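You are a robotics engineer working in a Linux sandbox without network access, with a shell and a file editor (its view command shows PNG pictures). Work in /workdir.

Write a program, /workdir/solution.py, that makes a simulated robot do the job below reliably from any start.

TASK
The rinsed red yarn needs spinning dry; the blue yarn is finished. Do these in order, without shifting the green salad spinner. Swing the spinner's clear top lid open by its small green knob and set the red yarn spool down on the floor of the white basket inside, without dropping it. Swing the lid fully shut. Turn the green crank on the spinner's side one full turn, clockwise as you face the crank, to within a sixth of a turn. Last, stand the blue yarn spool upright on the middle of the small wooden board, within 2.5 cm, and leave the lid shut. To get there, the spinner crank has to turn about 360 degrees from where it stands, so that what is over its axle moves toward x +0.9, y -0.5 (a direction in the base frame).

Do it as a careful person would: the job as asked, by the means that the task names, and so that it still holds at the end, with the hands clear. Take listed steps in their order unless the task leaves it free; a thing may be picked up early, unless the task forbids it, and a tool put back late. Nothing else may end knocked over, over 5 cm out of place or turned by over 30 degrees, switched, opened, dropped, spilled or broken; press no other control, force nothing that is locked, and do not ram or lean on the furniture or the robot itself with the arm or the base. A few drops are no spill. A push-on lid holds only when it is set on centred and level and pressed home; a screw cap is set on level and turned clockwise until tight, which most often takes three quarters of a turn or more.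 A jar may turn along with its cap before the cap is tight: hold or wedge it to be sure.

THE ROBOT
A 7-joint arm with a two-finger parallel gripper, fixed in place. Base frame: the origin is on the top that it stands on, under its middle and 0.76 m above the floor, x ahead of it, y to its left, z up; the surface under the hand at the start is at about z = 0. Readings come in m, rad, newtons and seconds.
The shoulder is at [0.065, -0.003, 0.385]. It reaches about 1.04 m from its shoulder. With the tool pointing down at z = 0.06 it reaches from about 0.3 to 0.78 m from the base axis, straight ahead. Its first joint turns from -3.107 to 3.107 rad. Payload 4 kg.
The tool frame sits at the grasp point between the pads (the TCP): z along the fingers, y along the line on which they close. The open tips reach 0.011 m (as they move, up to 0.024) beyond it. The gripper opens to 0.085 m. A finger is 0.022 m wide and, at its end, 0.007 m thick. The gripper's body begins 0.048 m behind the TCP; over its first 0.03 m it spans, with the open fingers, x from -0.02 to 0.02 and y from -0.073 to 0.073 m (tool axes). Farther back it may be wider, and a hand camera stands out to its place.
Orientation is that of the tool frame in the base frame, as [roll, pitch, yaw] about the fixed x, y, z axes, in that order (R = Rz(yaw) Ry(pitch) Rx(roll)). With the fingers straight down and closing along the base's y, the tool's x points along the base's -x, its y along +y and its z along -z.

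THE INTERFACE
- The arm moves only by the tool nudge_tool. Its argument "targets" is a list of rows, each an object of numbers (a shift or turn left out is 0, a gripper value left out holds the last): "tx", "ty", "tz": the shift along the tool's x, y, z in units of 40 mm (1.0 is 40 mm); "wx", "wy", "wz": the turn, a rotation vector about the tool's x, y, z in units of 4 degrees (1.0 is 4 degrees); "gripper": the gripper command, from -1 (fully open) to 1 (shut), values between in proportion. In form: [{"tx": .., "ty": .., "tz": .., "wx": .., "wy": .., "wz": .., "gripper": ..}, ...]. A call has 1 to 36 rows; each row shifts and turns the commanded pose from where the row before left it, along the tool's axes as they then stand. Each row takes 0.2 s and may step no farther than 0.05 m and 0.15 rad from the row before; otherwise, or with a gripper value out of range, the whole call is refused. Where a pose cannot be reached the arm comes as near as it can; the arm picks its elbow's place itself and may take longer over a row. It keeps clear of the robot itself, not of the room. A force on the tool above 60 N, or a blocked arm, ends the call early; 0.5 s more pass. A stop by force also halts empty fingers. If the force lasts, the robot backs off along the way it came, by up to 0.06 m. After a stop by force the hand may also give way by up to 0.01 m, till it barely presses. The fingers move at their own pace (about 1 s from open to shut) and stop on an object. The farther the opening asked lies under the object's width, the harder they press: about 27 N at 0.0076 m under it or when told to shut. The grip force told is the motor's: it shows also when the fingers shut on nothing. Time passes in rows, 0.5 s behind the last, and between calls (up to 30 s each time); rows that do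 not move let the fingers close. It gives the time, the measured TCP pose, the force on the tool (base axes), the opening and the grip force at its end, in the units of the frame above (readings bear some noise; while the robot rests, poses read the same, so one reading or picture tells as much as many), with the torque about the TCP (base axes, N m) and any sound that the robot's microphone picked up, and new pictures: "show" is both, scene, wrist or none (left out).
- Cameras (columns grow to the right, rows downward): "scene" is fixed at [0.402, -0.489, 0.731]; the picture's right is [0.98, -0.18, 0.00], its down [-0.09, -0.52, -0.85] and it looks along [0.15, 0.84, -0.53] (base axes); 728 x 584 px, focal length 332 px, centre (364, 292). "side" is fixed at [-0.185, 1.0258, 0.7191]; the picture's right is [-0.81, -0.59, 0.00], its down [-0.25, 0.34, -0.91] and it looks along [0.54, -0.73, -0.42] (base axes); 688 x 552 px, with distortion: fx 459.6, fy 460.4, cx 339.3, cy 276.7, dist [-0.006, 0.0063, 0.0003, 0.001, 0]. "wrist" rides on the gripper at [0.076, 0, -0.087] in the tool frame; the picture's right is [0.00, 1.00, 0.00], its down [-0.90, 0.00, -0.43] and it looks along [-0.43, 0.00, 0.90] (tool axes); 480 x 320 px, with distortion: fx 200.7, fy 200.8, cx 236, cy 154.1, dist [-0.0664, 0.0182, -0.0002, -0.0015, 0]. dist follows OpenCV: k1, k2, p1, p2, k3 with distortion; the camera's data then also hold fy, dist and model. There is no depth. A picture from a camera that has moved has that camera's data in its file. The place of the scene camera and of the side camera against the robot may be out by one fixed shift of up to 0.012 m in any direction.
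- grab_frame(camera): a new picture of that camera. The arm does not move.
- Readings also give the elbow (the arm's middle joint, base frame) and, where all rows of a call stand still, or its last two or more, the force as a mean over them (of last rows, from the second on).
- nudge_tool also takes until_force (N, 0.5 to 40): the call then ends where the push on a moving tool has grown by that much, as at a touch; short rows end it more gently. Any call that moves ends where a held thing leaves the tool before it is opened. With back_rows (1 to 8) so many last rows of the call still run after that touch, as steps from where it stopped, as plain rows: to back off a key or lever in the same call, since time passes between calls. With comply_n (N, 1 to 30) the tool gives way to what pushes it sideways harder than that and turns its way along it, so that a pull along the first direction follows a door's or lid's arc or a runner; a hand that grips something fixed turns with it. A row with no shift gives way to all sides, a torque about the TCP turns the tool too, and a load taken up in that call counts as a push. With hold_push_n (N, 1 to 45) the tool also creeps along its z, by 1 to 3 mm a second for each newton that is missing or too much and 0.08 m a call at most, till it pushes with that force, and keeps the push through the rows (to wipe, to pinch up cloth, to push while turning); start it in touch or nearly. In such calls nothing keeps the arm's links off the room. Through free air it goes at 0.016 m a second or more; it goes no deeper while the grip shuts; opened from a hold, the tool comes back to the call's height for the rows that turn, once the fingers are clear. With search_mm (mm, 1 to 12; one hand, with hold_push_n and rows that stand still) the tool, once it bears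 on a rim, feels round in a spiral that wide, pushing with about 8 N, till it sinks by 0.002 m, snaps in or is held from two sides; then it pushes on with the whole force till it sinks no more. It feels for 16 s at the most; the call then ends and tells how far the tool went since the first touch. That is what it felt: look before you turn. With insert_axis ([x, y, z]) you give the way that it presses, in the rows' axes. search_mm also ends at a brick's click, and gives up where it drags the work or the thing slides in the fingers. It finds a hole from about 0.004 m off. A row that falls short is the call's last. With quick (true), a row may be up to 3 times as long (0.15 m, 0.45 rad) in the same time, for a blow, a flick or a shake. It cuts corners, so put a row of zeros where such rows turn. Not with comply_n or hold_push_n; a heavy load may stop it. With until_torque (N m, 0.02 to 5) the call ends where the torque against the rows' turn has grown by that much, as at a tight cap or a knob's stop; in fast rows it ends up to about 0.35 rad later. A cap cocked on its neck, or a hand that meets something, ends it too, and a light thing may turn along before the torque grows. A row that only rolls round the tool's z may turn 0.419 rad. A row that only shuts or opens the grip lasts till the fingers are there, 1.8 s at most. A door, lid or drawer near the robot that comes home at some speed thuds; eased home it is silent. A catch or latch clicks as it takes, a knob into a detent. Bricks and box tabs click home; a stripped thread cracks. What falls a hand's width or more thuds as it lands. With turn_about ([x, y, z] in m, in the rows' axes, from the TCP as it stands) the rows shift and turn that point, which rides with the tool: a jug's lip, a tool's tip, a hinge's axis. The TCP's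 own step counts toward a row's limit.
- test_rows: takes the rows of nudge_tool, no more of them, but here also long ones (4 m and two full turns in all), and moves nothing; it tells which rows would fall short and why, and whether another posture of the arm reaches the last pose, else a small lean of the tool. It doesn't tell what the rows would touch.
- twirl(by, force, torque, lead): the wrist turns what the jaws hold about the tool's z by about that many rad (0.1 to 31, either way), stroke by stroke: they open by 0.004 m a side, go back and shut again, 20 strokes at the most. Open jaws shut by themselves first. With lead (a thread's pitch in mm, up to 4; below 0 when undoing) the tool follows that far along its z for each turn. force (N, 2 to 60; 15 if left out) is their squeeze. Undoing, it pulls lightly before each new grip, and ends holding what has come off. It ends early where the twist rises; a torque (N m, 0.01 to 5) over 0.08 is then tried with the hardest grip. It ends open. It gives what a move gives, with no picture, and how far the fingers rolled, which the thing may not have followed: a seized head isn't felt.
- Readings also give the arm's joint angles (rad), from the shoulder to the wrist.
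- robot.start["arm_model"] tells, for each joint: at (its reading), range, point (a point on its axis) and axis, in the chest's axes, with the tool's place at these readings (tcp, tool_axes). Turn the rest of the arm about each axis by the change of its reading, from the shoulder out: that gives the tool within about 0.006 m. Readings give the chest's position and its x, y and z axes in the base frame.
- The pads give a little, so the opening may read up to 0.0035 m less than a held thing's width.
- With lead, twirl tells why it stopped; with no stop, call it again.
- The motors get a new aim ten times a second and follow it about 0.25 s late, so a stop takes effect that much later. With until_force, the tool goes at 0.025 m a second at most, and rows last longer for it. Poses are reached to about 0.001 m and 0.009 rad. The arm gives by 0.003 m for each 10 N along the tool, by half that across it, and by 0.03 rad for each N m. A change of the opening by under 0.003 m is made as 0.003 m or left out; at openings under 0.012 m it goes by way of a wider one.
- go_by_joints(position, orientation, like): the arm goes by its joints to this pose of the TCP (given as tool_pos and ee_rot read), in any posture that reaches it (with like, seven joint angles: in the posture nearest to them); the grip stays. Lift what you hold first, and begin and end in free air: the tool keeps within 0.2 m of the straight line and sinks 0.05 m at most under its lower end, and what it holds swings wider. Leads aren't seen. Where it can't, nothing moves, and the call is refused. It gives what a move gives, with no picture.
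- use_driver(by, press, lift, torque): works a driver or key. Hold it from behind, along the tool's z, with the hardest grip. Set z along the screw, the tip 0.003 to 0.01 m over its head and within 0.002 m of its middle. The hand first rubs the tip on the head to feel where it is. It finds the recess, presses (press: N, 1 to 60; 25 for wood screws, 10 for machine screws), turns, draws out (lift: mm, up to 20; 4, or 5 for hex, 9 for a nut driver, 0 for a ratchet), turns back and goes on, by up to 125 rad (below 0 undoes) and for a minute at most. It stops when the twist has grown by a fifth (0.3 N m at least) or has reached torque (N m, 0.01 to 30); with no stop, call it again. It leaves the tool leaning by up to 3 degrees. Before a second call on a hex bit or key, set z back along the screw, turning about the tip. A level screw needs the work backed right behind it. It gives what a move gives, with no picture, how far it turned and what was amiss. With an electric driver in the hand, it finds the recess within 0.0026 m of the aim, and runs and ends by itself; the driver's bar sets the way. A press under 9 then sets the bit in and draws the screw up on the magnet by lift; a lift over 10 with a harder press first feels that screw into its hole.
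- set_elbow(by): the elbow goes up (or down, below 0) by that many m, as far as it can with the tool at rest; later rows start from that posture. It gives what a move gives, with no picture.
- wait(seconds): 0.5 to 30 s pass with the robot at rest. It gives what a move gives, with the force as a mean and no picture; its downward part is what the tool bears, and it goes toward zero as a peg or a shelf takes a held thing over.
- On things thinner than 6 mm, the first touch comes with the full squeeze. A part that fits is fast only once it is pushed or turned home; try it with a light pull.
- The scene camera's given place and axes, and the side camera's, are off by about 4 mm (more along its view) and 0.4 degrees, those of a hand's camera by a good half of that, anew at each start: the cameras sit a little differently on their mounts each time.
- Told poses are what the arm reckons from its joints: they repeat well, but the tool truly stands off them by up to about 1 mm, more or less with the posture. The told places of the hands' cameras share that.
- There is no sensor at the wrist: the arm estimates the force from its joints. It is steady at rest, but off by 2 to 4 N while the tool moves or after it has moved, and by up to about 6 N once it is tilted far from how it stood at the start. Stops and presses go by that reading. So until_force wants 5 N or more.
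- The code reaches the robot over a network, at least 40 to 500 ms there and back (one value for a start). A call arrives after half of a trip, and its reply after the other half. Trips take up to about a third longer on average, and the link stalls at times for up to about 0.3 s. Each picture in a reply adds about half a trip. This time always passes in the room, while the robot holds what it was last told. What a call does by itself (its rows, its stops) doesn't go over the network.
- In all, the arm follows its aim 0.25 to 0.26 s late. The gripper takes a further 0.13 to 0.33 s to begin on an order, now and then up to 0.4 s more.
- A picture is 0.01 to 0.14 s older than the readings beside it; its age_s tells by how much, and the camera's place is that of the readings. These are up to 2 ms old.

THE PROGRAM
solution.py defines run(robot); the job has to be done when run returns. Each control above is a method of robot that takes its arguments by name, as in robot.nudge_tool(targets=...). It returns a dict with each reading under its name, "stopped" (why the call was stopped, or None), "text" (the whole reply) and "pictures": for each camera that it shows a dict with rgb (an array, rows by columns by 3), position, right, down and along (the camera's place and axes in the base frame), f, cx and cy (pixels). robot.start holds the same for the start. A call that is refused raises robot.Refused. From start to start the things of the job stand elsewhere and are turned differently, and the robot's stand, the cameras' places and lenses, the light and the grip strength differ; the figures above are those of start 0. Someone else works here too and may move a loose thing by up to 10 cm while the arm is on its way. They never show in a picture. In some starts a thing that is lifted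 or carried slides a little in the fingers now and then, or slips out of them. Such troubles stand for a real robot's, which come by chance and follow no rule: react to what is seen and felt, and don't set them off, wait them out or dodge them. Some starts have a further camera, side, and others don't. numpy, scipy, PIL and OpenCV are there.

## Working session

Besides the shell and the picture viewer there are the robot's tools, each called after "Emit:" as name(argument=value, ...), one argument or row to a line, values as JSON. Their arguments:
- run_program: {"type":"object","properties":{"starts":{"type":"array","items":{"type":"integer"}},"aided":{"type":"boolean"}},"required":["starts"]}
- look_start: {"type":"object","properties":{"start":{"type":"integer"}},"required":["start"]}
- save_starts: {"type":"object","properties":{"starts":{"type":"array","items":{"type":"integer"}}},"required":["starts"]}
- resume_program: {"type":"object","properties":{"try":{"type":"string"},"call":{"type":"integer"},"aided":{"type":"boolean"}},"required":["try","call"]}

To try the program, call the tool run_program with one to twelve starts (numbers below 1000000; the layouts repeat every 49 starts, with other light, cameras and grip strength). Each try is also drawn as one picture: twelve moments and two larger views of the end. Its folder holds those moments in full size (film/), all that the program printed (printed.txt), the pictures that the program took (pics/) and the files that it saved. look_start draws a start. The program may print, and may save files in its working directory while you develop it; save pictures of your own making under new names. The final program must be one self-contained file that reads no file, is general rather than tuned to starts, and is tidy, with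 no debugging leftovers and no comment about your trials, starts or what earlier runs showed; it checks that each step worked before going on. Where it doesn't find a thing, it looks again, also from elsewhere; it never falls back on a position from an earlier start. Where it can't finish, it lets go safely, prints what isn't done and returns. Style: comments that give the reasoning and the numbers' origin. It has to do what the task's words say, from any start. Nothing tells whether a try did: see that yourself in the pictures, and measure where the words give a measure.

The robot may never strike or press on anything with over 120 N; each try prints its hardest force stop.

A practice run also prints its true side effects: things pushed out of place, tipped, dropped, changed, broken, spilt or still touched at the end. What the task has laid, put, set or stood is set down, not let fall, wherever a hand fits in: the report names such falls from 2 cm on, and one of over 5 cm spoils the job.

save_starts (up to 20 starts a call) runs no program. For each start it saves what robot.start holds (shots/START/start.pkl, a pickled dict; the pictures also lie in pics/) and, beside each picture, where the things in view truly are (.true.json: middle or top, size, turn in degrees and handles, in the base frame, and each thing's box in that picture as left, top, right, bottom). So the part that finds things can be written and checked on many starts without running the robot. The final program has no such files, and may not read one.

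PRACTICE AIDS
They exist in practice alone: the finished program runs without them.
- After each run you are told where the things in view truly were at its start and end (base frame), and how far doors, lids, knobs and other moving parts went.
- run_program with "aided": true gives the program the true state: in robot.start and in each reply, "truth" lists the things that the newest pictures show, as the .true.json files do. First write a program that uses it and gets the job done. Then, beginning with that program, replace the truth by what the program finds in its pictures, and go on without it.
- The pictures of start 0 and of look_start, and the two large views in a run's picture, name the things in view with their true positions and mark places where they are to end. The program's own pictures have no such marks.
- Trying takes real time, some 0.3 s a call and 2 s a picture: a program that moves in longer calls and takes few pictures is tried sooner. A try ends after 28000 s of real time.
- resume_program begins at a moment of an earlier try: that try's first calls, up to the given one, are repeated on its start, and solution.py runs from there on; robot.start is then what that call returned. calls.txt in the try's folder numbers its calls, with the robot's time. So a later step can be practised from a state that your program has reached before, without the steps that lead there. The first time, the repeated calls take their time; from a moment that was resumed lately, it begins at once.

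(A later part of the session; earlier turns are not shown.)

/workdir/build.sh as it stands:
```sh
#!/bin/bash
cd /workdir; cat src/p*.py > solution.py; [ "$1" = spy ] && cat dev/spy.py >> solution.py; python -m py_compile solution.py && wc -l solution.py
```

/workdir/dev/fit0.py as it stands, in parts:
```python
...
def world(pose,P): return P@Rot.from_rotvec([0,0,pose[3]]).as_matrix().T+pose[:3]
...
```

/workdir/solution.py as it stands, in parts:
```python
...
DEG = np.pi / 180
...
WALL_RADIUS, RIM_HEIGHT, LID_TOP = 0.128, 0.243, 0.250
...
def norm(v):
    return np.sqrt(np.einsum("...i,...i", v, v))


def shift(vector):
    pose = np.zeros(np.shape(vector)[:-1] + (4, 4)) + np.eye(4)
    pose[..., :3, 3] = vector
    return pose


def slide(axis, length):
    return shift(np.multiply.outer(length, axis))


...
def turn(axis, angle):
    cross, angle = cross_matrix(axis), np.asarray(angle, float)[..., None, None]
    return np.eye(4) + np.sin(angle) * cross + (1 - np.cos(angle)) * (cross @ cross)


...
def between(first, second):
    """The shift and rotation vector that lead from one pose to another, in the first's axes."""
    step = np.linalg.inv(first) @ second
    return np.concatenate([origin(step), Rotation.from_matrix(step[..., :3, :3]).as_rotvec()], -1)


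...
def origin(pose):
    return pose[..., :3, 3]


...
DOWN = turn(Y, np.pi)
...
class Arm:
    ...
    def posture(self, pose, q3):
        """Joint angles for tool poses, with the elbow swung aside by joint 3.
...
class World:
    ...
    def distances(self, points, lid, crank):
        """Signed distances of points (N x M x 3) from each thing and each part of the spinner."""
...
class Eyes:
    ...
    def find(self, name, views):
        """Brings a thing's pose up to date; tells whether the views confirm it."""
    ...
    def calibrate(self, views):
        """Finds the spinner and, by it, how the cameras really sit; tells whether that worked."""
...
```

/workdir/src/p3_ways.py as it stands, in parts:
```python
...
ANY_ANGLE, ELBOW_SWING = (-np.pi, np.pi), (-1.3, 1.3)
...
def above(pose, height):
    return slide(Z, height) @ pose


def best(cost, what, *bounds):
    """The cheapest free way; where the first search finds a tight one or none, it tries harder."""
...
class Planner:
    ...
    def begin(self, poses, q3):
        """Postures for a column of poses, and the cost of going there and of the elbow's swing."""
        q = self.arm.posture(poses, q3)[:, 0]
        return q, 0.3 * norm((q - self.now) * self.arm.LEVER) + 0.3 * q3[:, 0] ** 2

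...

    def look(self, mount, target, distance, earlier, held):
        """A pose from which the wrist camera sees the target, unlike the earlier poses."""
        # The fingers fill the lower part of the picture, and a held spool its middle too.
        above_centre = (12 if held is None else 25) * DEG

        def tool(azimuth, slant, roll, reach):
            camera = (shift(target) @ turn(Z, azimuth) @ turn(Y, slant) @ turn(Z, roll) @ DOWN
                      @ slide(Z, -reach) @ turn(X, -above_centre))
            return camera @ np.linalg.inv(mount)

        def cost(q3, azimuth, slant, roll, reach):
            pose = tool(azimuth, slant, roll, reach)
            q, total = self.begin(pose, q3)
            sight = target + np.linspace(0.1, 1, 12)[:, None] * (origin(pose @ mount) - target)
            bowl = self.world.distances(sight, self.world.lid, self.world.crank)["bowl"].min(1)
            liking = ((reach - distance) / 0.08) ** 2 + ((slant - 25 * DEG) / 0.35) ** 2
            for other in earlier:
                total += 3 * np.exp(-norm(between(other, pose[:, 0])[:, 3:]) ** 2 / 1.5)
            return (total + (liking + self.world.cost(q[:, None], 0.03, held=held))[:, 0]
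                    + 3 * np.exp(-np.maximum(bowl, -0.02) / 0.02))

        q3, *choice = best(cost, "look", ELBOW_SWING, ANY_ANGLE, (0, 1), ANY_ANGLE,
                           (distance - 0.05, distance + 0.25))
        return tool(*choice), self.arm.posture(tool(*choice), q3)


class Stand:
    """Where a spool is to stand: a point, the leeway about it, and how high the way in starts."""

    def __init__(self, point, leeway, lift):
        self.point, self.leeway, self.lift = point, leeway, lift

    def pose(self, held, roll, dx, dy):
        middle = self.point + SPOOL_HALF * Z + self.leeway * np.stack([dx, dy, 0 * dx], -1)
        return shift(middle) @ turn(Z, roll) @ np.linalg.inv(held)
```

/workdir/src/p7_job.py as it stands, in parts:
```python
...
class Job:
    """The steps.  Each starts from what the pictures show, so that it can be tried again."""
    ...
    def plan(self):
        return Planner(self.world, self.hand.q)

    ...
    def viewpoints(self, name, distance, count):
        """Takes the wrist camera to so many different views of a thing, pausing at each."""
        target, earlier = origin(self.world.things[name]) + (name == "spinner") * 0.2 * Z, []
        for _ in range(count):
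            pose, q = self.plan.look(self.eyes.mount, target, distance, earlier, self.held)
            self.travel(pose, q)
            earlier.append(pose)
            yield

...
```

```bash
cd /workdir && python - <<'E'
import re
p='src/p3_ways.py'; s=open(p).read()
old=s[s.index('    def look(self, mount'):s.index('class Stand:')]
new='''    def look(self, mount, target, distance, best_slant, earlier, held):
        """A pose from which the wrist camera sees the target, unlike the earlier poses."""
        # The fingers fill the lower part of the picture, and a held spool its middle too.
        above_centre = (12 if held is None else 25) * DEG

        def tool(azimuth, slant, roll, reach):
            camera = (shift(target) @ turn(Z, azimuth) @ turn(Y, slant) @ turn(Z, roll) @ DOWN
                      @ slide(Z, -reach) @ turn(X, -above_centre))
            return camera @ np.linalg.inv(mount)

        def cost(q3, azimuth, slant, roll, reach):
            pose = tool(azimuth, slant, roll, reach)
            q, total = self.begin(pose, q3)
            camera = (pose @ mount)[:, 0]
            sight = target + np.linspace(0.1, 1, 12)[:, None] * (origin(camera) - target)[:, None]
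            bowl = self.world.distances(sight, self.world.lid, self.world.crank)["bowl"].min(1)
            liking = ((reach - distance) / 0.08) ** 2 + ((slant - best_slant) / 0.3) ** 2
            for other in earlier:
                # Another place gives depth, and another roll shows how the camera sits.
                apart = norm(origin(camera) - origin(other @ mount)) / distance
                total += (5 * np.exp(-apart ** 2 / 0.8)
                          + np.exp(-norm(between(other, pose[:, 0])[:, 3:]) ** 2 / 2))
            return (total + (liking + self.world.cost(q[:, None], 0.03, held=held))[:, 0]
                    + 3 * np.exp(-np.maximum(bowl, -0.02) / 0.02))

        q3, *choice = best(cost, "look", ELBOW_SWING, ANY_ANGLE, (0, 1.2), ANY_ANGLE,
                           (distance - 0.05, distance + 0.25))
        return tool(*choice), self.arm.posture(tool(*choice), q3)


'''
s=s.replace(old,new); open(p,'w').write(s)
p='src/p7_job.py'; s=open(p).read()
s=s.replace('''        target, earlier = origin(self.world.things[name]) + (name == "spinner") * 0.2 * Z, []
        for _ in range(count):
            pose, q = self.plan.look(self.eyes.mount, target, distance, earlier, self.held)
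''','''        # The spinner's height shows only from well aside; a spool in it only from above.
        lift, slant = (LID_TOP, 50 * DEG) if name == "spinner" else (0, 25 * DEG)
        target, earlier = origin(self.world.things[name]) + lift * Z, []
        for _ in range(count):
            pose, q = self.plan.look(self.eyes.mount, target, distance, slant, earlier, self.held)
''')
open(p,'w').write(s)
E
grep -n "sight = " old/v1/* | head -2; cat > dev/survey_only.py <<'E'

def _run(robot):
    job=Job(robot); eyes=job.eyes; views=eyes.look()
    print(eyes.calibrate(views))
    for name in job.loose: eyes.find(name,views)
    for _ in job.viewpoints("spinner",0.3,4): eyes.look()
E
./build.sh spy; cat dev/survey_only.py >> solution.py
```

```text
old/v1/p3_ways.py:160:            sight = target + np.linspace(0.1, 1, 12)[:, None] * (origin(pose @ mount) - target)
1313 solution.py
```

Emit:
run_program(
  starts=[0,1,2,3,4,6,7,9,10,11,12,13],
)

```text
start 0: the program ran to its end; ended at 47 s after 27 calls; force stops 0; side effects: none; picture: runs/014_start0/film.png
truly, at the start (base frame, m): spinner lid middle [0.546, 0.037, 0.246], turned to -0.0 degrees (shut 0.0, open 95.0); yarn spool middle [0.399, 0.273, 0.045], turned 175.0 degrees; spinner basket top [0.549, 0.036, 0.119], turned -118.0 degrees; spinner crank middle [0.467, -0.118, 0.045], turned to -0.0 degrees (shut 0.0, open 360.0); yarn spool middle [0.62, 0.41, 0.045], turned -83.0 degrees; breakfast board middle [0.22, 0.535, 0.006], turned 134.0 degrees
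truly, at the end (base frame, m): spinner lid middle [0.546, 0.037, 0.246], turned to -0.0 degrees (shut 0.0, open 95.0); yarn spool middle [0.399, 0.273, 0.045], turned 175.0 degrees; spinner basket top [0.549, 0.036, 0.119], turned -118.0 degrees; spinner crank middle [0.467, -0.118, 0.045], turned to -0.0 degrees (shut 0.0, open 360.0); yarn spool middle [0.62, 0.41, 0.045], turned -83.0 degrees; breakfast board middle [0.22, 0.535, 0.006], turned 134.0 degrees; spinner basket middle [0.549, 0.036, 0.146], turned to -0.0 degrees (shut 0.0, open 360.0); salad spinner middle [0.55, 0.032, 0.125], turned -118.0 degrees
truly, parts that move: spinner lid turns from 0 (shut) to 95 (open) degrees: -0 at the start, -0 to -0 on the way, -0 at the end; spinner crank turns from 0 (shut) to 360 (open) degrees: -0 at the start, -0 to -0 on the way, -0 at the end; spinner basket turns from 0 (shut) to 360 (open) degrees: -0 at the start, -0 to -0 on the way, -0 at the end
True

start 1: the program ran to its end; ended at 53 s after 28 calls; force stops 0; side effects: none; picture: runs/014_start1/film.png
truly, at the start (base frame, m): spinner lid middle [0.352, 0.38, 0.246], turned to -0.0 degrees (shut 0.0, open 95.0); yarn spool middle [0.616, 0.24, 0.045], turned -138.0 degrees; spinner basket top [0.353, 0.377, 0.119], turned -161.0 degrees; spinner crank middle [0.188, 0.32, 0.045], turned to -0.0 degrees (shut 0.0, open 360.0); yarn spool middle [0.389, -0.023, 0.045], turned -66.0 degrees; breakfast board middle [0.808, -0.026, 0.006], turned 69.0 degrees
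truly, at the end (base frame, m): spinner lid middle [0.352, 0.38, 0.246], turned to -0.0 degrees (shut 0.0, open 95.0); yarn spool middle [0.616, 0.24, 0.045], turned -138.0 degrees; spinner basket top [0.353, 0.377, 0.119], turned -161.0 degrees; spinner crank middle [0.188, 0.32, 0.045], turned to -0.0 degrees (shut 0.0, open 360.0); yarn spool middle [0.389, -0.023, 0.045], turned -66.0 degrees; breakfast board middle [0.808, -0.026, 0.006], turned 69.0 degrees; spinner basket middle [0.353, 0.377, 0.146], turned to -0.0 degrees (shut 0.0, open 360.0); salad spinner middle [0.351, 0.374, 0.125], turned -161.0 degrees
truly, parts that move: spinner lid turns from 0 (shut) to 95 (open) degrees: -0 at the start, -0 to -0 on the way, -0 at the end; spinner crank turns from 0 (shut) to 360 (open) degrees: -0 at the start, -0 to -0 on the way, -0 at the end; spinner basket turns from 0 (shut) to 360 (open) degrees: -0 at the start, -0 to -0 on the way, -0 at the end; spinner basket turns from 0 (shut) to 360 (open) degrees: -0 at the start, -0 to -0 on the way, -0 at the end
True

start 2: the program ran to its end; ended at 49 s after 27 calls; force stops 0; side effects: none; picture: runs/014_start2/film.png
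truly, at the start (base frame, m): spinner lid middle [0.463, 0.33, 0.246], turned to -0.0 degrees (shut 0.0, open 95.0); yarn spool middle [0.751, 0.036, 0.045], turned 35.0 degrees; spinner basket top [0.461, 0.328, 0.119], turned 126.0 degrees; spinner crank middle [0.358, 0.469, 0.045], turned to -0.0 degrees (shut 0.0, open 360.0); yarn spool middle [0.365, -0.078, 0.045], turned 34.0 degrees; breakfast board middle [0.653, -0.274, 0.006], turned 62.0 degrees
truly, at the end (base frame, m): spinner lid middle [0.463, 0.33, 0.246], turned to -0.0 degrees (shut 0.0, open 95.0); yarn spool middle [0.751, 0.036, 0.045], turned 35.0 degrees; spinner basket top [0.461, 0.328, 0.119], turned 126.0 degrees; spinner crank middle [0.358, 0.469, 0.045], turned to -0.0 degrees (shut 0.0, open 360.0); yarn spool middle [0.365, -0.078, 0.045], turned 34.0 degrees; breakfast board middle [0.653, -0.274, 0.006], turned 62.0 degrees; spinner basket middle [0.461, 0.328, 0.146], turned to -0.0 degrees (shut 0.0, open 360.0); salad spinner middle [0.458, 0.329, 0.125], turned 126.0 degrees
truly, parts that move: spinner lid turns from 0 (shut) to 95 (open) degrees: -0 at the start, -0 to -0 on the way, -0 at the end; spinner crank turns from 0 (shut) to 360 (open) degrees: -0 at the start, -0 to -0 on the way, -0 at the end; spinner basket turns from 0 (shut) to 360 (open) degrees: -0 at the start, -0 to -0 on the way, -0 at the end; spinner basket turns from 0 (shut) to 360 (open) degrees: -0 at the start, -0 to -0 on the way, -0 at the end
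True

start 3: the program ran to its end; ended at 43 s after 25 calls; force stops 0; side effects: none; picture: runs/014_start3/film.png
truly, at the start (base frame, m): spinner lid middle [0.354, -0.113, 0.246], turned to -0.0 degrees (shut 0.0, open 95.0); yarn spool middle [0.505, 0.184, 0.045], turned 156.0 degrees; spinner basket top [0.351, -0.112, 0.119], turned 84.0 degrees; spinner crank middle [0.369, 0.061, 0.045], turned to -0.0 degrees (shut 0.0, open 360.0); yarn spool middle [0.692, 0.109, 0.045], turned 75.0 degrees; breakfast board middle [0.66, 0.44, 0.006], turned 89.0 degrees
truly, at the end (base frame, m): spinner lid middle [0.354, -0.113, 0.246], turned to -0.0 degrees (shut 0.0, open 95.0); yarn spool middle [0.505, 0.184, 0.045], turned 156.0 degrees; spinner basket top [0.351, -0.112, 0.119], turned 84.0 degrees; spinner crank middle [0.369, 0.061, 0.045], turned to -0.0 degrees (shut 0.0, open 360.0); yarn spool middle [0.692, 0.109, 0.045], turned 75.0 degrees; breakfast board middle [0.66, 0.44, 0.006], turned 89.0 degrees; spinner basket middle [0.351, -0.112, 0.146], turned to -0.0 degrees (shut 0.0, open 360.0); salad spinner middle [0.349, -0.11, 0.125], turned 84.0 degrees
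truly, parts that move: spinner lid turns from 0 (shut) to 95 (open) degrees: -0 at the start, -0 to -0 on the way, -0 at the end; spinner crank turns from 0 (shut) to 360 (open) degrees: -0 at the start, -0 to -0 on the way, -0 at the end; spinner basket turns from 0 (shut) to 360 (open) degrees: -0 at the start, -0 to -0 on the way, -0 at the end
True

start 4: the program ran to its end; ended at 49 s after 27 calls; force stops 0; side effects: none; picture: runs/014_start4/film.png
truly, at the start (base frame, m): spinner lid middle [0.585, 0.172, 0.246], turned to -0.0 degrees (shut 0.0, open 95.0); yarn spool middle [0.786, 0.107, 0.045], turned 45.0 degrees; spinner basket top [0.583, 0.17, 0.119], turned 134.0 degrees; spinner crank middle [0.462, 0.295, 0.045], turned to -0.0 degrees (shut 0.0, open 360.0); yarn spool middle [0.657, -0.217, 0.045], turned -121.0 degrees; breakfast board middle [0.886, 0.039, 0.006], turned 123.0 degrees
truly, at the end (base frame, m): spinner lid middle [0.585, 0.172, 0.246], turned to -0.0 degrees (shut 0.0, open 95.0); yarn spool middle [0.786, 0.107, 0.045], turned 45.0 degrees; spinner crank middle [0.462, 0.295, 0.045], turned to -0.0 degrees (shut 0.0, open 360.0); yarn spool middle [0.657, -0.217, 0.045], turned -121.0 degrees; breakfast board middle [0.886, 0.039, 0.006], turned 123.0 degrees; spinner basket middle [0.583, 0.17, 0.146], turned to -0.0 degrees (shut 0.0, open 360.0); salad spinner middle [0.58, 0.17, 0.125], turned 134.0 degrees
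truly, parts that move: spinner lid turns from 0 (shut) to 95 (open) degrees: -0 at the start, -0 to -0 on the way, -0 at the end; spinner crank turns from 0 (shut) to 360 (open) degrees: -0 at the start, -0 to -0 on the way, -0 at the end; spinner basket turns from 0 (shut) to 360 (open) degrees: -0 at the start, -0 to -0 on the way, -0 at the end; spinner basket turns from 0 (shut) to 360 (open) degrees: -0 at the start, -0 to -0 on the way, -0 at the end
True

start 6: the program ran to its end; ended at 56 s after 28 calls; force stops 0; side effects: none; picture: runs/014_start6/film.png
truly, at the start (base frame, m): spinner lid middle [0.615, 0.221, 0.546], turned to -0.0 degrees (shut 0.0, open 95.0); yarn spool middle [0.659, 0.02, 0.345], turned 114.0 degrees; spinner crank middle [0.789, 0.234, 0.345], turned to -0.0 degrees (shut 0.0, open 360.0); yarn spool middle [0.374, -0.01, 0.345], turned -178.0 degrees; breakfast board middle [0.851, -0.227, 0.306], turned -9.0 degrees; spinner basket middle [0.615, 0.224, 0.446], turned to -0.0 degrees (shut 0.0, open 360.0); salad spinner middle [0.617, 0.227, 0.425], turned 3.0 degrees
truly, at the end (base frame, m): spinner lid middle [0.615, 0.221, 0.546], turned to -0.0 degrees (shut 0.0, open 95.0); yarn spool middle [0.659, 0.02, 0.345], turned 114.0 degrees; spinner crank middle [0.789, 0.234, 0.345], turned to -0.0 degrees (shut 0.0, open 360.0); yarn spool middle [0.374, -0.01, 0.345], turned -178.0 degrees; breakfast board middle [0.851, -0.227, 0.306], turned -9.0 degrees; spinner basket middle [0.615, 0.224, 0.446], turned to -0.0 degrees (shut 0.0, open 360.0); salad spinner middle [0.617, 0.227, 0.425], turned 3.0 degrees
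truly, parts that move: spinner lid turns from 0 (shut) to 95 (open) degrees: -0 at the start, -0 to -0 on the way, -0 at the end; spinner crank turns from 0 (shut) to 360 (open) degrees: -0 at the start, -0 to -0 on the way, -0 at the end; spinner basket turns from 0 (shut) to 360 (open) degrees: -0 at the start, -0 to -0 on the way, -0 at the end; spinner basket turns from 0 (shut) to 360 (open) degrees: -0 at the start, -0 to -0 on the way, -0 at the end
True

start 7: the program ran to its end; ended at 58 s after 28 calls; force stops 0; side effects: none; picture: runs/014_start7/film.png
truly, at the start (base frame, m): spinner lid middle [0.443, 0.219, 0.246], turned to -0.0 degrees (shut 0.0, open 95.0); yarn spool middle [0.656, 0.099, 0.045], turned -69.0 degrees; spinner basket top [0.442, 0.221, 0.119], turned 31.0 degrees; spinner crank middle [0.591, 0.312, 0.045], turned to -0.0 degrees (shut 0.0, open 360.0); yarn spool middle [0.464, -0.181, 0.045], turned 124.0 degrees; breakfast board middle [0.735, -0.109, 0.006], turned -29.0 degrees
truly, at the end (base frame, m): spinner lid middle [0.443, 0.219, 0.246], turned to -0.0 degrees (shut 0.0, open 95.0); yarn spool middle [0.656, 0.099, 0.045], turned -69.0 degrees; spinner basket top [0.442, 0.221, 0.119], turned 31.0 degrees; spinner crank middle [0.591, 0.312, 0.045], turned to -0.0 degrees (shut 0.0, open 360.0); yarn spool middle [0.464, -0.181, 0.045], turned 124.0 degrees; breakfast board middle [0.735, -0.109, 0.006], turned -29.0 degrees; spinner basket middle [0.442, 0.221, 0.146], turned to -0.0 degrees (shut 0.0, open 360.0); salad spinner middle [0.443, 0.225, 0.125], turned 31.0 degrees
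truly, parts that move: spinner lid turns from 0 (shut) to 95 (open) degrees: -0 at the start, -0 to -0 on the way, -0 at the end; spinner crank turns from 0 (shut) to 360 (open) degrees: -0 at the start, -0 to -0 on the way, -0 at the end; spinner basket turns from 0 (shut) to 360 (open) degrees: -0 at the start, -0 to -0 on the way, -0 at the end
True

start 9: the program ran to its end; ended at 41 s after 26 calls; force stops 0; side effects: none; picture: runs/014_start9/film.png
truly, at the start (base frame, m): spinner lid middle [0.437, 0.186, 0.246], turned to -0.0 degrees (shut 0.0, open 95.0); yarn spool middle [0.792, 0.129, 0.045], turned -168.0 degrees; spinner basket top [0.438, 0.188, 0.119], turned -38.0 degrees; spinner crank middle [0.575, 0.08, 0.045], turned to -0.0 degrees (shut 0.0, open 360.0); yarn spool middle [0.594, -0.195, 0.045], turned 173.0 degrees; breakfast board middle [0.824, -0.1, 0.006], turned 6.0 degrees
truly, at the end (base frame, m): spinner lid middle [0.437, 0.186, 0.246], turned to -0.0 degrees (shut 0.0, open 95.0); yarn spool middle [0.792, 0.129, 0.045], turned -168.0 degrees; spinner basket top [0.438, 0.188, 0.119], turned -38.0 degrees; spinner crank middle [0.575, 0.08, 0.045], turned to -0.0 degrees (shut 0.0, open 360.0); yarn spool middle [0.594, -0.195, 0.045], turned 173.0 degrees; breakfast board middle [0.824, -0.1, 0.006], turned 6.0 degrees; spinner basket middle [0.438, 0.188, 0.146], turned to -0.0 degrees (shut 0.0, open 360.0); salad spinner middle [0.442, 0.188, 0.125], turned -38.0 degrees
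truly, parts that move: spinner lid turns from 0 (shut) to 95 (open) degrees: -0 at the start, -0 to -0 on the way, -0 at the end; spinner crank turns from 0 (shut) to 360 (open) degrees: -0 at the start, -0 to -0 on the way, -0 at the end; spinner basket turns from 0 (shut) to 360 (open) degrees: -0 at the start, -0 to -0 on the way, -0 at the end; spinner basket turns from 0 (shut) to 360 (open) degrees: -0 at the start, -0 to -0 on the way, -0 at the end
True

start 10: the program ran to its end; ended at 49 s after 28 calls; force stops 0; side effects: none; picture: runs/014_start10/film.png
truly, at the start (base frame, m): spinner lid middle [0.61, -0.051, 0.246], turned to -0.0 degrees (shut 0.0, open 95.0); yarn spool middle [0.697, -0.315, 0.045], turned -85.0 degrees; spinner basket top [0.611, -0.048, 0.119], turned -24.0 degrees; spinner crank middle [0.771, -0.118, 0.045], turned to -0.0 degrees (shut 0.0, open 360.0); yarn spool middle [0.371, -0.372, 0.045], turned -53.0 degrees; breakfast board middle [0.591, -0.518, 0.006], turned -94.0 degrees
truly, at the end (base frame, m): spinner lid middle [0.61, -0.051, 0.246], turned to -0.0 degrees (shut 0.0, open 95.0); yarn spool middle [0.697, -0.315, 0.045], turned -85.0 degrees; spinner basket top [0.611, -0.048, 0.119], turned -24.0 degrees; spinner crank middle [0.771, -0.118, 0.045], turned to -0.0 degrees (shut 0.0, open 360.0); yarn spool middle [0.371, -0.372, 0.045], turned -53.0 degrees; breakfast board middle [0.591, -0.518, 0.006], turned -94.0 degrees; spinner basket middle [0.611, -0.048, 0.146], turned to -0.0 degrees (shut 0.0, open 360.0); salad spinner middle [0.614, -0.047, 0.125], turned -24.0 degrees
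truly, parts that move: spinner lid turns from 0 (shut) to 95 (open) degrees: -0 at the start, -0 to -0 on the way, -0 at the end; spinner crank turns from 0 (shut) to 360 (open) degrees: -0 at the start, -0 to -0 on the way, -0 at the end; spinner basket turns from 0 (shut) to 360 (open) degrees: -0 at the start, -0 to -0 on the way, -0 at the end
True

start 11: the program ran to its end; ended at 45 s after 26 calls; force stops 0; side effects: none; picture: runs/014_start11/film.png
truly, at the start (base frame, m): spinner lid middle [0.44, 0.081, 0.246], turned to -0.0 degrees (shut 0.0, open 95.0); yarn spool middle [0.504, 0.34, 0.045], turned -156.0 degrees; spinner basket top [0.441, 0.083, 0.119], turned -29.0 degrees; spinner crank middle [0.593, -0.002, 0.045], turned to -0.0 degrees (shut 0.0, open 360.0); yarn spool middle [0.805, 0.11, 0.045], turned -25.0 degrees; breakfast board middle [0.695, 0.531, 0.006], turned 106.0 degrees
truly, at the end (base frame, m): spinner lid middle [0.44, 0.081, 0.246], turned to -0.0 degrees (shut 0.0, open 95.0); yarn spool middle [0.504, 0.34, 0.045], turned -156.0 degrees; spinner basket top [0.441, 0.083, 0.119], turned -29.0 degrees; spinner crank middle [0.593, -0.002, 0.045], turned to -0.0 degrees (shut 0.0, open 360.0); yarn spool middle [0.805, 0.11, 0.045], turned -25.0 degrees; breakfast board middle [0.695, 0.531, 0.006], turned 106.0 degrees; spinner basket middle [0.441, 0.083, 0.146], turned to -0.0 degrees (shut 0.0, open 360.0); salad spinner middle [0.445, 0.084, 0.125], turned -29.0 degrees
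truly, parts that move: spinner lid turns from 0 (shut) to 95 (open) degrees: -0 at the start, -0 to -0 on the way, -0 at the end; spinner crank turns from 0 (shut) to 360 (open) degrees: -0 at the start, -0 to -0 on the way, -0 at the end; spinner basket turns from 0 (shut) to 360 (open) degrees: -0 at the start, -0 to -0 on the way, -0 at the end
True

start 12: the program ran to its end; ended at 50 s after 24 calls; force stops 0; side effects: none; picture: runs/014_start12/film.png
truly, at the start (base frame, m): spinner lid middle [0.449, 0.19, 0.246], turned to -0.0 degrees (shut 0.0, open 95.0); yarn spool middle [0.728, 0.011, 0.045], turned 27.0 degrees; spinner crank middle [0.623, 0.21, 0.045], turned to -0.0 degrees (shut 0.0, open 360.0); yarn spool middle [0.601, -0.151, 0.045], turned -151.0 degrees; breakfast board middle [0.885, -0.144, 0.006], turned 66.0 degrees; spinner basket middle [0.449, 0.193, 0.146], turned to -0.0 degrees (shut 0.0, open 360.0)
truly, at the end (base frame, m): spinner lid middle [0.449, 0.19, 0.246], turned to -0.0 degrees (shut 0.0, open 95.0); yarn spool middle [0.728, 0.011, 0.045], turned 27.0 degrees; spinner crank middle [0.623, 0.21, 0.045], turned to -0.0 degrees (shut 0.0, open 360.0); yarn spool middle [0.601, -0.151, 0.045], turned -151.0 degrees; breakfast board middle [0.885, -0.144, 0.006], turned 66.0 degrees; spinner basket middle [0.449, 0.193, 0.146], turned to -0.0 degrees (shut 0.0, open 360.0); salad spinner middle [0.451, 0.196, 0.125], turned 5.0 degrees
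truly, parts that move: spinner lid turns from 0 (shut) to 95 (open) degrees: -0 at the start, -0 to -0 on the way, -0 at the end; spinner crank turns from 0 (shut) to 360 (open) degrees: -0 at the start, -0 to -0 on the way, -0 at the end; spinner basket turns from 0 (shut) to 360 (open) degrees: -0 at the start, -0 to -0 on the way, -0 at the end; spinner basket turns from 0 (shut) to 360 (open) degrees: -0 at the start, -0 to -0 on the way, -0 at the end
True

start 13: the program ran to its end; ended at 42 s after 27 calls; force stops 0; side effects: none; picture: runs/014_start13/film.png
truly, at the start (base frame, m): spinner lid middle [0.672, 0.175, 0.246], turned to -0.0 degrees (shut 0.0, open 95.0); yarn spool middle [0.612, -0.083, 0.045], turned 161.0 degrees; spinner basket top [0.67, 0.173, 0.119], turned 131.0 degrees; spinner crank middle [0.555, 0.304, 0.045], turned to -0.0 degrees (shut 0.0, open 360.0); yarn spool middle [0.392, 0.066, 0.045], turned 48.0 degrees; breakfast board middle [0.363, -0.407, 0.006], turned -43.0 degrees
truly, at the end (base frame, m): spinner lid middle [0.672, 0.175, 0.246], turned to -0.0 degrees (shut 0.0, open 95.0); yarn spool middle [0.612, -0.083, 0.045], turned 161.0 degrees; spinner basket top [0.67, 0.173, 0.119], turned 131.0 degrees; spinner crank middle [0.555, 0.304, 0.045], turned to -0.0 degrees (shut 0.0, open 360.0); yarn spool middle [0.392, 0.066, 0.045], turned 48.0 degrees; breakfast board middle [0.363, -0.407, 0.006], turned -43.0 degrees; spinner basket middle [0.67, 0.173, 0.146], turned to -0.0 degrees (shut 0.0, open 360.0); salad spinner middle [0.666, 0.173, 0.125], turned 131.0 degrees
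truly, parts that move: spinner lid turns from 0 (shut) to 95 (open) degrees: -0 at the start, -0 to -0 on the way, -0 at the end; spinner crank turns from 0 (shut) to 360 (open) degrees: -0 at the start, -0 to -0 on the way, -0 at the end; spinner basket turns from 0 (shut) to 360 (open) degrees: -0 at the start, -0 to -0 on the way, -0 at the end
True
```

```bash
cd /workdir && for d in runs/014_*; do echo $d; grep "survey\|viewpoints" $d/log.txt | awk '{print $1,$7,$8,$9}' | tr '\n' ';'; echo; done; cat dev/replay.py; cat common.py; ls runs/014_start1/pics | tr '\n' ' '
```

```text
runs/014_start0
4 [0.394, 0.2253, 0.5117];5 [0.4992, 0.1405, 0.4243];9 [0.498, 0.0331, 0.4159];10 [0.4963, -0.0118, 0.3935];11 [0.5278, -0.0847, 0.4227];15 [0.4623, -0.1023, 0.4085];16 [0.401, -0.0959, 0.3843];20 [0.469, -0.1261, 0.3544];21 [0.5862, -0.1254, 0.3617];22 [0.7283, -0.0261, 0.4392];23 [0.6401, 0.0924, 0.3908];24 [0.5443, 0.1776, 0.3994];
runs/014_start1
4 [0.3116, 0.3157, 0.5057];5 [0.4175, 0.2881, 0.4171];9 [0.3241, 0.3071, 0.377];10 [0.2899, 0.3389, 0.3775];11 [0.2489, 0.427, 0.4171];15 [0.2982, 0.3724, 0.4833];16 [0.3381, 0.2899, 0.5126];17 [0.2628, 0.26, 0.4381];21 [0.3553, 0.3232, 0.5128];22 [0.4774, 0.378, 0.5379];23 [0.6362, 0.3704, 0.5404];24 [0.5498, 0.3571, 0.431];25 [0.4685, 0.3069, 0.3964];
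runs/014_start10
4 [0.4533, -0.1506, 0.4955];5 [0.5523, -0.1476, 0.4208];9 [0.5319, -0.0873, 0.4043];10 [0.5413, -0.0206, 0.3912];11 [0.581, 0.0763, 0.4195];15 [0.5303, 0.0761, 0.4151];16 [0.4609, 0.0707, 0.39];20 [0.6161, 0.1398, 0.542];21 [0.6462, -0.0148, 0.4458];22 [0.6766, -0.1208, 0.3992];23 [0.7238, -0.2627, 0.4291];24 [0.6581, -0.226, 0.3858];25 [0.5827, -0.206, 0.3879];
runs/014_start11
4 [0.4169, 0.1846, 0.418];8 [0.409, 0.095, 0.3833];9 [0.4183, 0.0374, 0.3825];10 [0.4571, -0.0433, 0.4157];14 [0.3875, -0.074, 0.4045];15 [0.3335, -0.0719, 0.3914];19 [0.4034, -0.1156, 0.3728];20 [0.5293, -0.11, 0.3905];21 [0.6707, -0.0016, 0.4579];22 [0.5756, 0.1169, 0.4071];23 [0.474, 0.19, 0.4077];
runs/014_start12
4 [0.4456, 0.1573, 0.4869];5 [0.4822, 0.0809, 0.4156];9 [0.3985, 0.1682, 0.3763];10 [0.3797, 0.2879, 0.4182];14 [0.3568, 0.2147, 0.4649];15 [0.3147, 0.1492, 0.4379];19 [0.3946, 0.2458, 0.4581];20 [0.5665, 0.3029, 0.4535];21 [0.528, 0.1073, 0.4029];
runs/014_start13
4 [0.5035, 0.2739, 0.5014];5 [0.5825, 0.2525, 0.4162];9 [0.575, 0.1756, 0.4137];10 [0.5858, 0.1386, 0.4634];11 [0.66, 0.0368, 0.4112];15 [0.6279, 0.0771, 0.4412];16 [0.5376, 0.078, 0.4202];20 [0.6405, 0.1022, 0.4366];21 [0.7364, 0.1489, 0.4526];22 [0.8031, 0.2478, 0.502];23 [0.7, 0.2978, 0.4049];24 [0.5892, 0.324, 0.38];
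runs/014_start2
4 [0.2566, 0.3646, 0.4936];5 [0.3611, 0.3765, 0.4229];9 [0.4128, 0.2778, 0.4077];10 [0.4325, 0.243, 0.3857];11 [0.509, 0.2069, 0.4187];15 [0.4622, 0.1685, 0.4126];16 [0.4124, 0.1385, 0.3945];20 [0.4776, 0.1635, 0.3714];21 [0.5655, 0.2344, 0.3814];22 [0.6221, 0.3871, 0.4549];23 [0.492, 0.4247, 0.4007];24 [0.3748, 0.4356, 0.4025];
runs/014_start3
4 [0.3838, 0.0031, 0.4134];8 [0.3319, -0.0755, 0.3876];9 [0.3117, -0.1327, 0.3877];10 [0.2963, -0.2315, 0.4141];14 [0.2207, -0.2287, 0.3928];15 [0.1735, -0.2047, 0.3835];19 [0.2094, -0.2687, 0.35];20 [0.3261, -0.3298, 0.3597];21 [0.518, -0.3079, 0.4202];22 [0.4473, -0.0421, 0.4054];
runs/014_start4
4 [0.5564, 0.0674, 0.4085];5 [0.5676, 0.0625, 0.4174];9 [0.5162, 0.1101, 0.3937];10 [0.4994, 0.1715, 0.3782];11 [0.5018, 0.278, 0.406];15 [0.4394, 0.2554, 0.386];16 [0.3823, 0.226, 0.3676];20 [0.309, 0.2106, 0.2919];21 [0.2162, 0.2989, 0.2767];22 [0.1998, 0.4516, 0.3563];23 [0.4837, 0.3127, 0.3751];24 [0.6189, 0.021, 0.392];
runs/014_start6
4 [0.5283, 0.0055, 0.6661];5 [0.7261, -0.1497, 0.6285];6 [0.6406, 0.0077, 0.6883];7 [0.5081, 0.0861, 0.6968];11 [0.553, 0.1257, 0.7116];12 [0.5785, 0.1977, 0.8404];13 [0.4591, 0.2529, 0.7094];17 [0.4248, 0.1762, 0.7333];21 [0.5031, 0.2253, 0.7246];22 [0.627, 0.1948, 0.727];23 [0.7355, 0.0364, 0.7729];24 [0.6812, 0.039, 0.6775];25 [0.5931, 0.0093, 0.64];
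runs/014_start7
4 [0.4698, -0.0227, 0.4662];5 [0.466, 0.1053, 0.4159];9 [0.416, 0.1496, 0.401];10 [0.3889, 0.213, 0.3916];11 [0.3642, 0.3193, 0.4139];15 [0.5087, 0.2973, 0.3926];16 [0.7154, 0.1635, 0.4719];17 [0.5289, 0.128, 0.4097];21 [0.6857, 0.0392, 0.3954];22 [0.5138, 0.3061, 0.3367];23 [0.246, 0.4286, 0.3084];24 [0.223, 0.3287, 0.2993];25 [0.2355, 0.2772, 0.36];
runs/014_start9
4 [0.4749, 0.0716, 0.4203];8 [0.4396, 0.1234, 0.4096];9 [0.407, 0.192, 0.4019];10 [0.3763, 0.2843, 0.4252];14 [0.3408, 0.2165, 0.4789];15 [0.2999, 0.1498, 0.4481];19 [0.3737, 0.1951, 0.4959];20 [0.5108, 0.2076, 0.5186];21 [0.6785, 0.1218, 0.5337];22 [0.6031, 0.1173, 0.4396];23 [0.5206, 0.0908, 0.4116];
from t_find import *
import pickle, os
from PIL import Image
def shots(run):
    L=pickle.load(open(f'/workdir/runs/{run}/shots.pkl','rb')); F=sorted(glob.glob(f'/workdir/runs/{run}/pics/*.png'))
    for k in ('scene','side','wrist'):
        f=[x for x in F if x.endswith(k+'.png')]; p=[r['pictures'][k] for n,t,r in L if k in r['pictures']]
        for a,b in zip(f,p): b['rgb']=np.array(Image.open(a).convert('RGB')); b['file']=a
    return L
def true_spinner(th):
    lid=[t for t in th if t['name']=='spinner lid']; cr=[t for t in th if t['name']=='spinner crank']
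    if not(lid and cr): return None
    lid,cr=lid[0],cr[0]; la,ca=lid['now']*DEG,cr['now']*DEG
    A=np.array([HINGE,origin(knob_pose(la)@slide(Z,-.012)),[.142,0,0],origin(handle_pose(ca)@slide(Z,-.0295))])[:,:2]@[1,1j]
    B=np.array([lid['pivot'],lid['handles'][0],cr['pivot'],cr['handles'][0]])[:,:2]@[1,1j]
    yaw=np.angle(((B-B.mean())*(A-A.mean()).conj()).sum()); o=B.mean()-np.exp(1j*yaw)*A.mean()
    return shift([o.real,o.imag,lid['pivot'][2]-.244])@turn(Z,yaw),la,ca
def fmt(sup): return ' '.join('%s %d/%d'%(k[:2],*v) for k,v in sup.items() if k!='wall')
if __name__=='__main__':
  for run in sys.argv[1:]:
    L=shots(run); w,e,r=mk(L[0][2],['scene','wrist']); V=e.views(r.start['pictures'])
    def views(rep): e.hand.take(rep); return e.views(rep['pictures'])
    for n,t,rep in L:
        if t=='survey': V+=views(rep)
    T=true_spinner(L[0][2]['truth'])[0]
    p0=e.search('spinner',V); p,l,c,sup=e.fit('spinner',V,p0,Eyes.ON_TABLE*[3,3,40,0,0,3,0,0],True); w.things['spinner']=p
    U=np.r_[[1000]*3,[1/DEG]*3]
    print(run,(between(T,p0)*U).round(1),(between(T,p)*U).round(1),fmt(sup),{k:(v*U).round(2) for k,v in e.errors.items()})
    for n in ('board','red spool','blue spool'):
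        p,l,c,sup=e.fit(n,V,e.search(n,V),Eyes.ON_TABLE*[1,1,1,0,0,1,0,0]); w.things[n]=p
        print('   ',n,min(norm(origin(p)[:2]-t['centre'][:2]) for t in L[0][2]['truth'] if 'centre' in t).round(4),fmt(sup))
    del w.things['red spool']
    for n,t,rep in L:
        if 'lid' in t or 'crank' in t:
            tr=true_spinner(rep['truth'])
            if tr is None: continue
            w.lid,w.crank=tr[1]+.01,tr[2]-.02
            p,l,c,sup=e.fit('spinner',views(rep),w.spinner,Eyes.ON_TABLE); w.things['spinner']=p
            part=(lambda p,l,c:p@knob_pose(l)) if 'lid' in t else (lambda p,l,c:p@handle_pose(c))
            print('   ',t,list(rep['pictures']),(between(tr[0],p)*U).round(1)[[0,1,2,5]],'lid %.1f crank %.1f'%((l-tr[1])/DEG,(c-tr[2])/DEG),'part',(between(part(*tr),part(p,l,c))*U)[:3].round(1),fmt(sup))
import pickle,json,numpy as np,glob
def load(s):
    d=pickle.load(open(f'/workdir/shots/{s}/start.pkl','rb'))
    th={}
    for f in glob.glob(f'/workdir/shots/{s}/pics/*.true.json'):
        for t in json.load(open(f))['things']:
            th[(t['name'],tuple(t.get('centre',t.get('top'))))]=t
    return d,list(th.values())
def proj(cam,P):
    P=np.atleast_2d(P)-cam['position']
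    z=P@cam['along']; x=P@cam['right']/z; y=P@cam['down']/z
    if 'dist' in cam:
        k1,k2,p1,p2,k3=cam['dist']; r2=x*x+y*y; k=1+k1*r2+k2*r2**2+k3*r2**3
        x,y=x*k+2*p1*x*y+p2*(r2+2*x*x),y*k+p1*(r2+2*y*y)+2*p2*x*y
    return np.stack([cam['cx']+cam['f']*x,cam['cy']+cam.get('fy',cam['f'])*y],1)
def ortho(cam,z,x0,x1,y0,y1,res):
    import cv2
    X,Y=np.meshgrid(np.arange(x0,x1,res),np.arange(y1,y0,-res))
    uv=proj(cam,np.stack([X.ravel(),Y.ravel(),np.full(X.size,z)],1)).astype(np.float32)
    return cv2.remap(cam['rgb'],uv[:,0].reshape(X.shape),uv[:,1].reshape(X.shape),cv2.INTER_CUBIC)
000_scene.json 000_scene.png 000_side.json 000_side.png 000_wrist.json 000_wrist.png 001_scene.json 001_scene.png 002_wrist.json 002_wrist.png 003_side.json 003_side.png 008_scene.json 008_scene.png 009_wrist.json 009_wrist.png 010_side.json 010_side.png 015_scene.json 015_scene.png 016_wrist.json 016_wrist.png 017_side.json 017_side.png 022_scene.json 022_scene.png 023_wrist.json 023_wrist.png 024_side.json 024_side.png 032_scene.json 032_scene.png 033_wrist.json 033_wrist.png 034_side.json 034_side.png 
```

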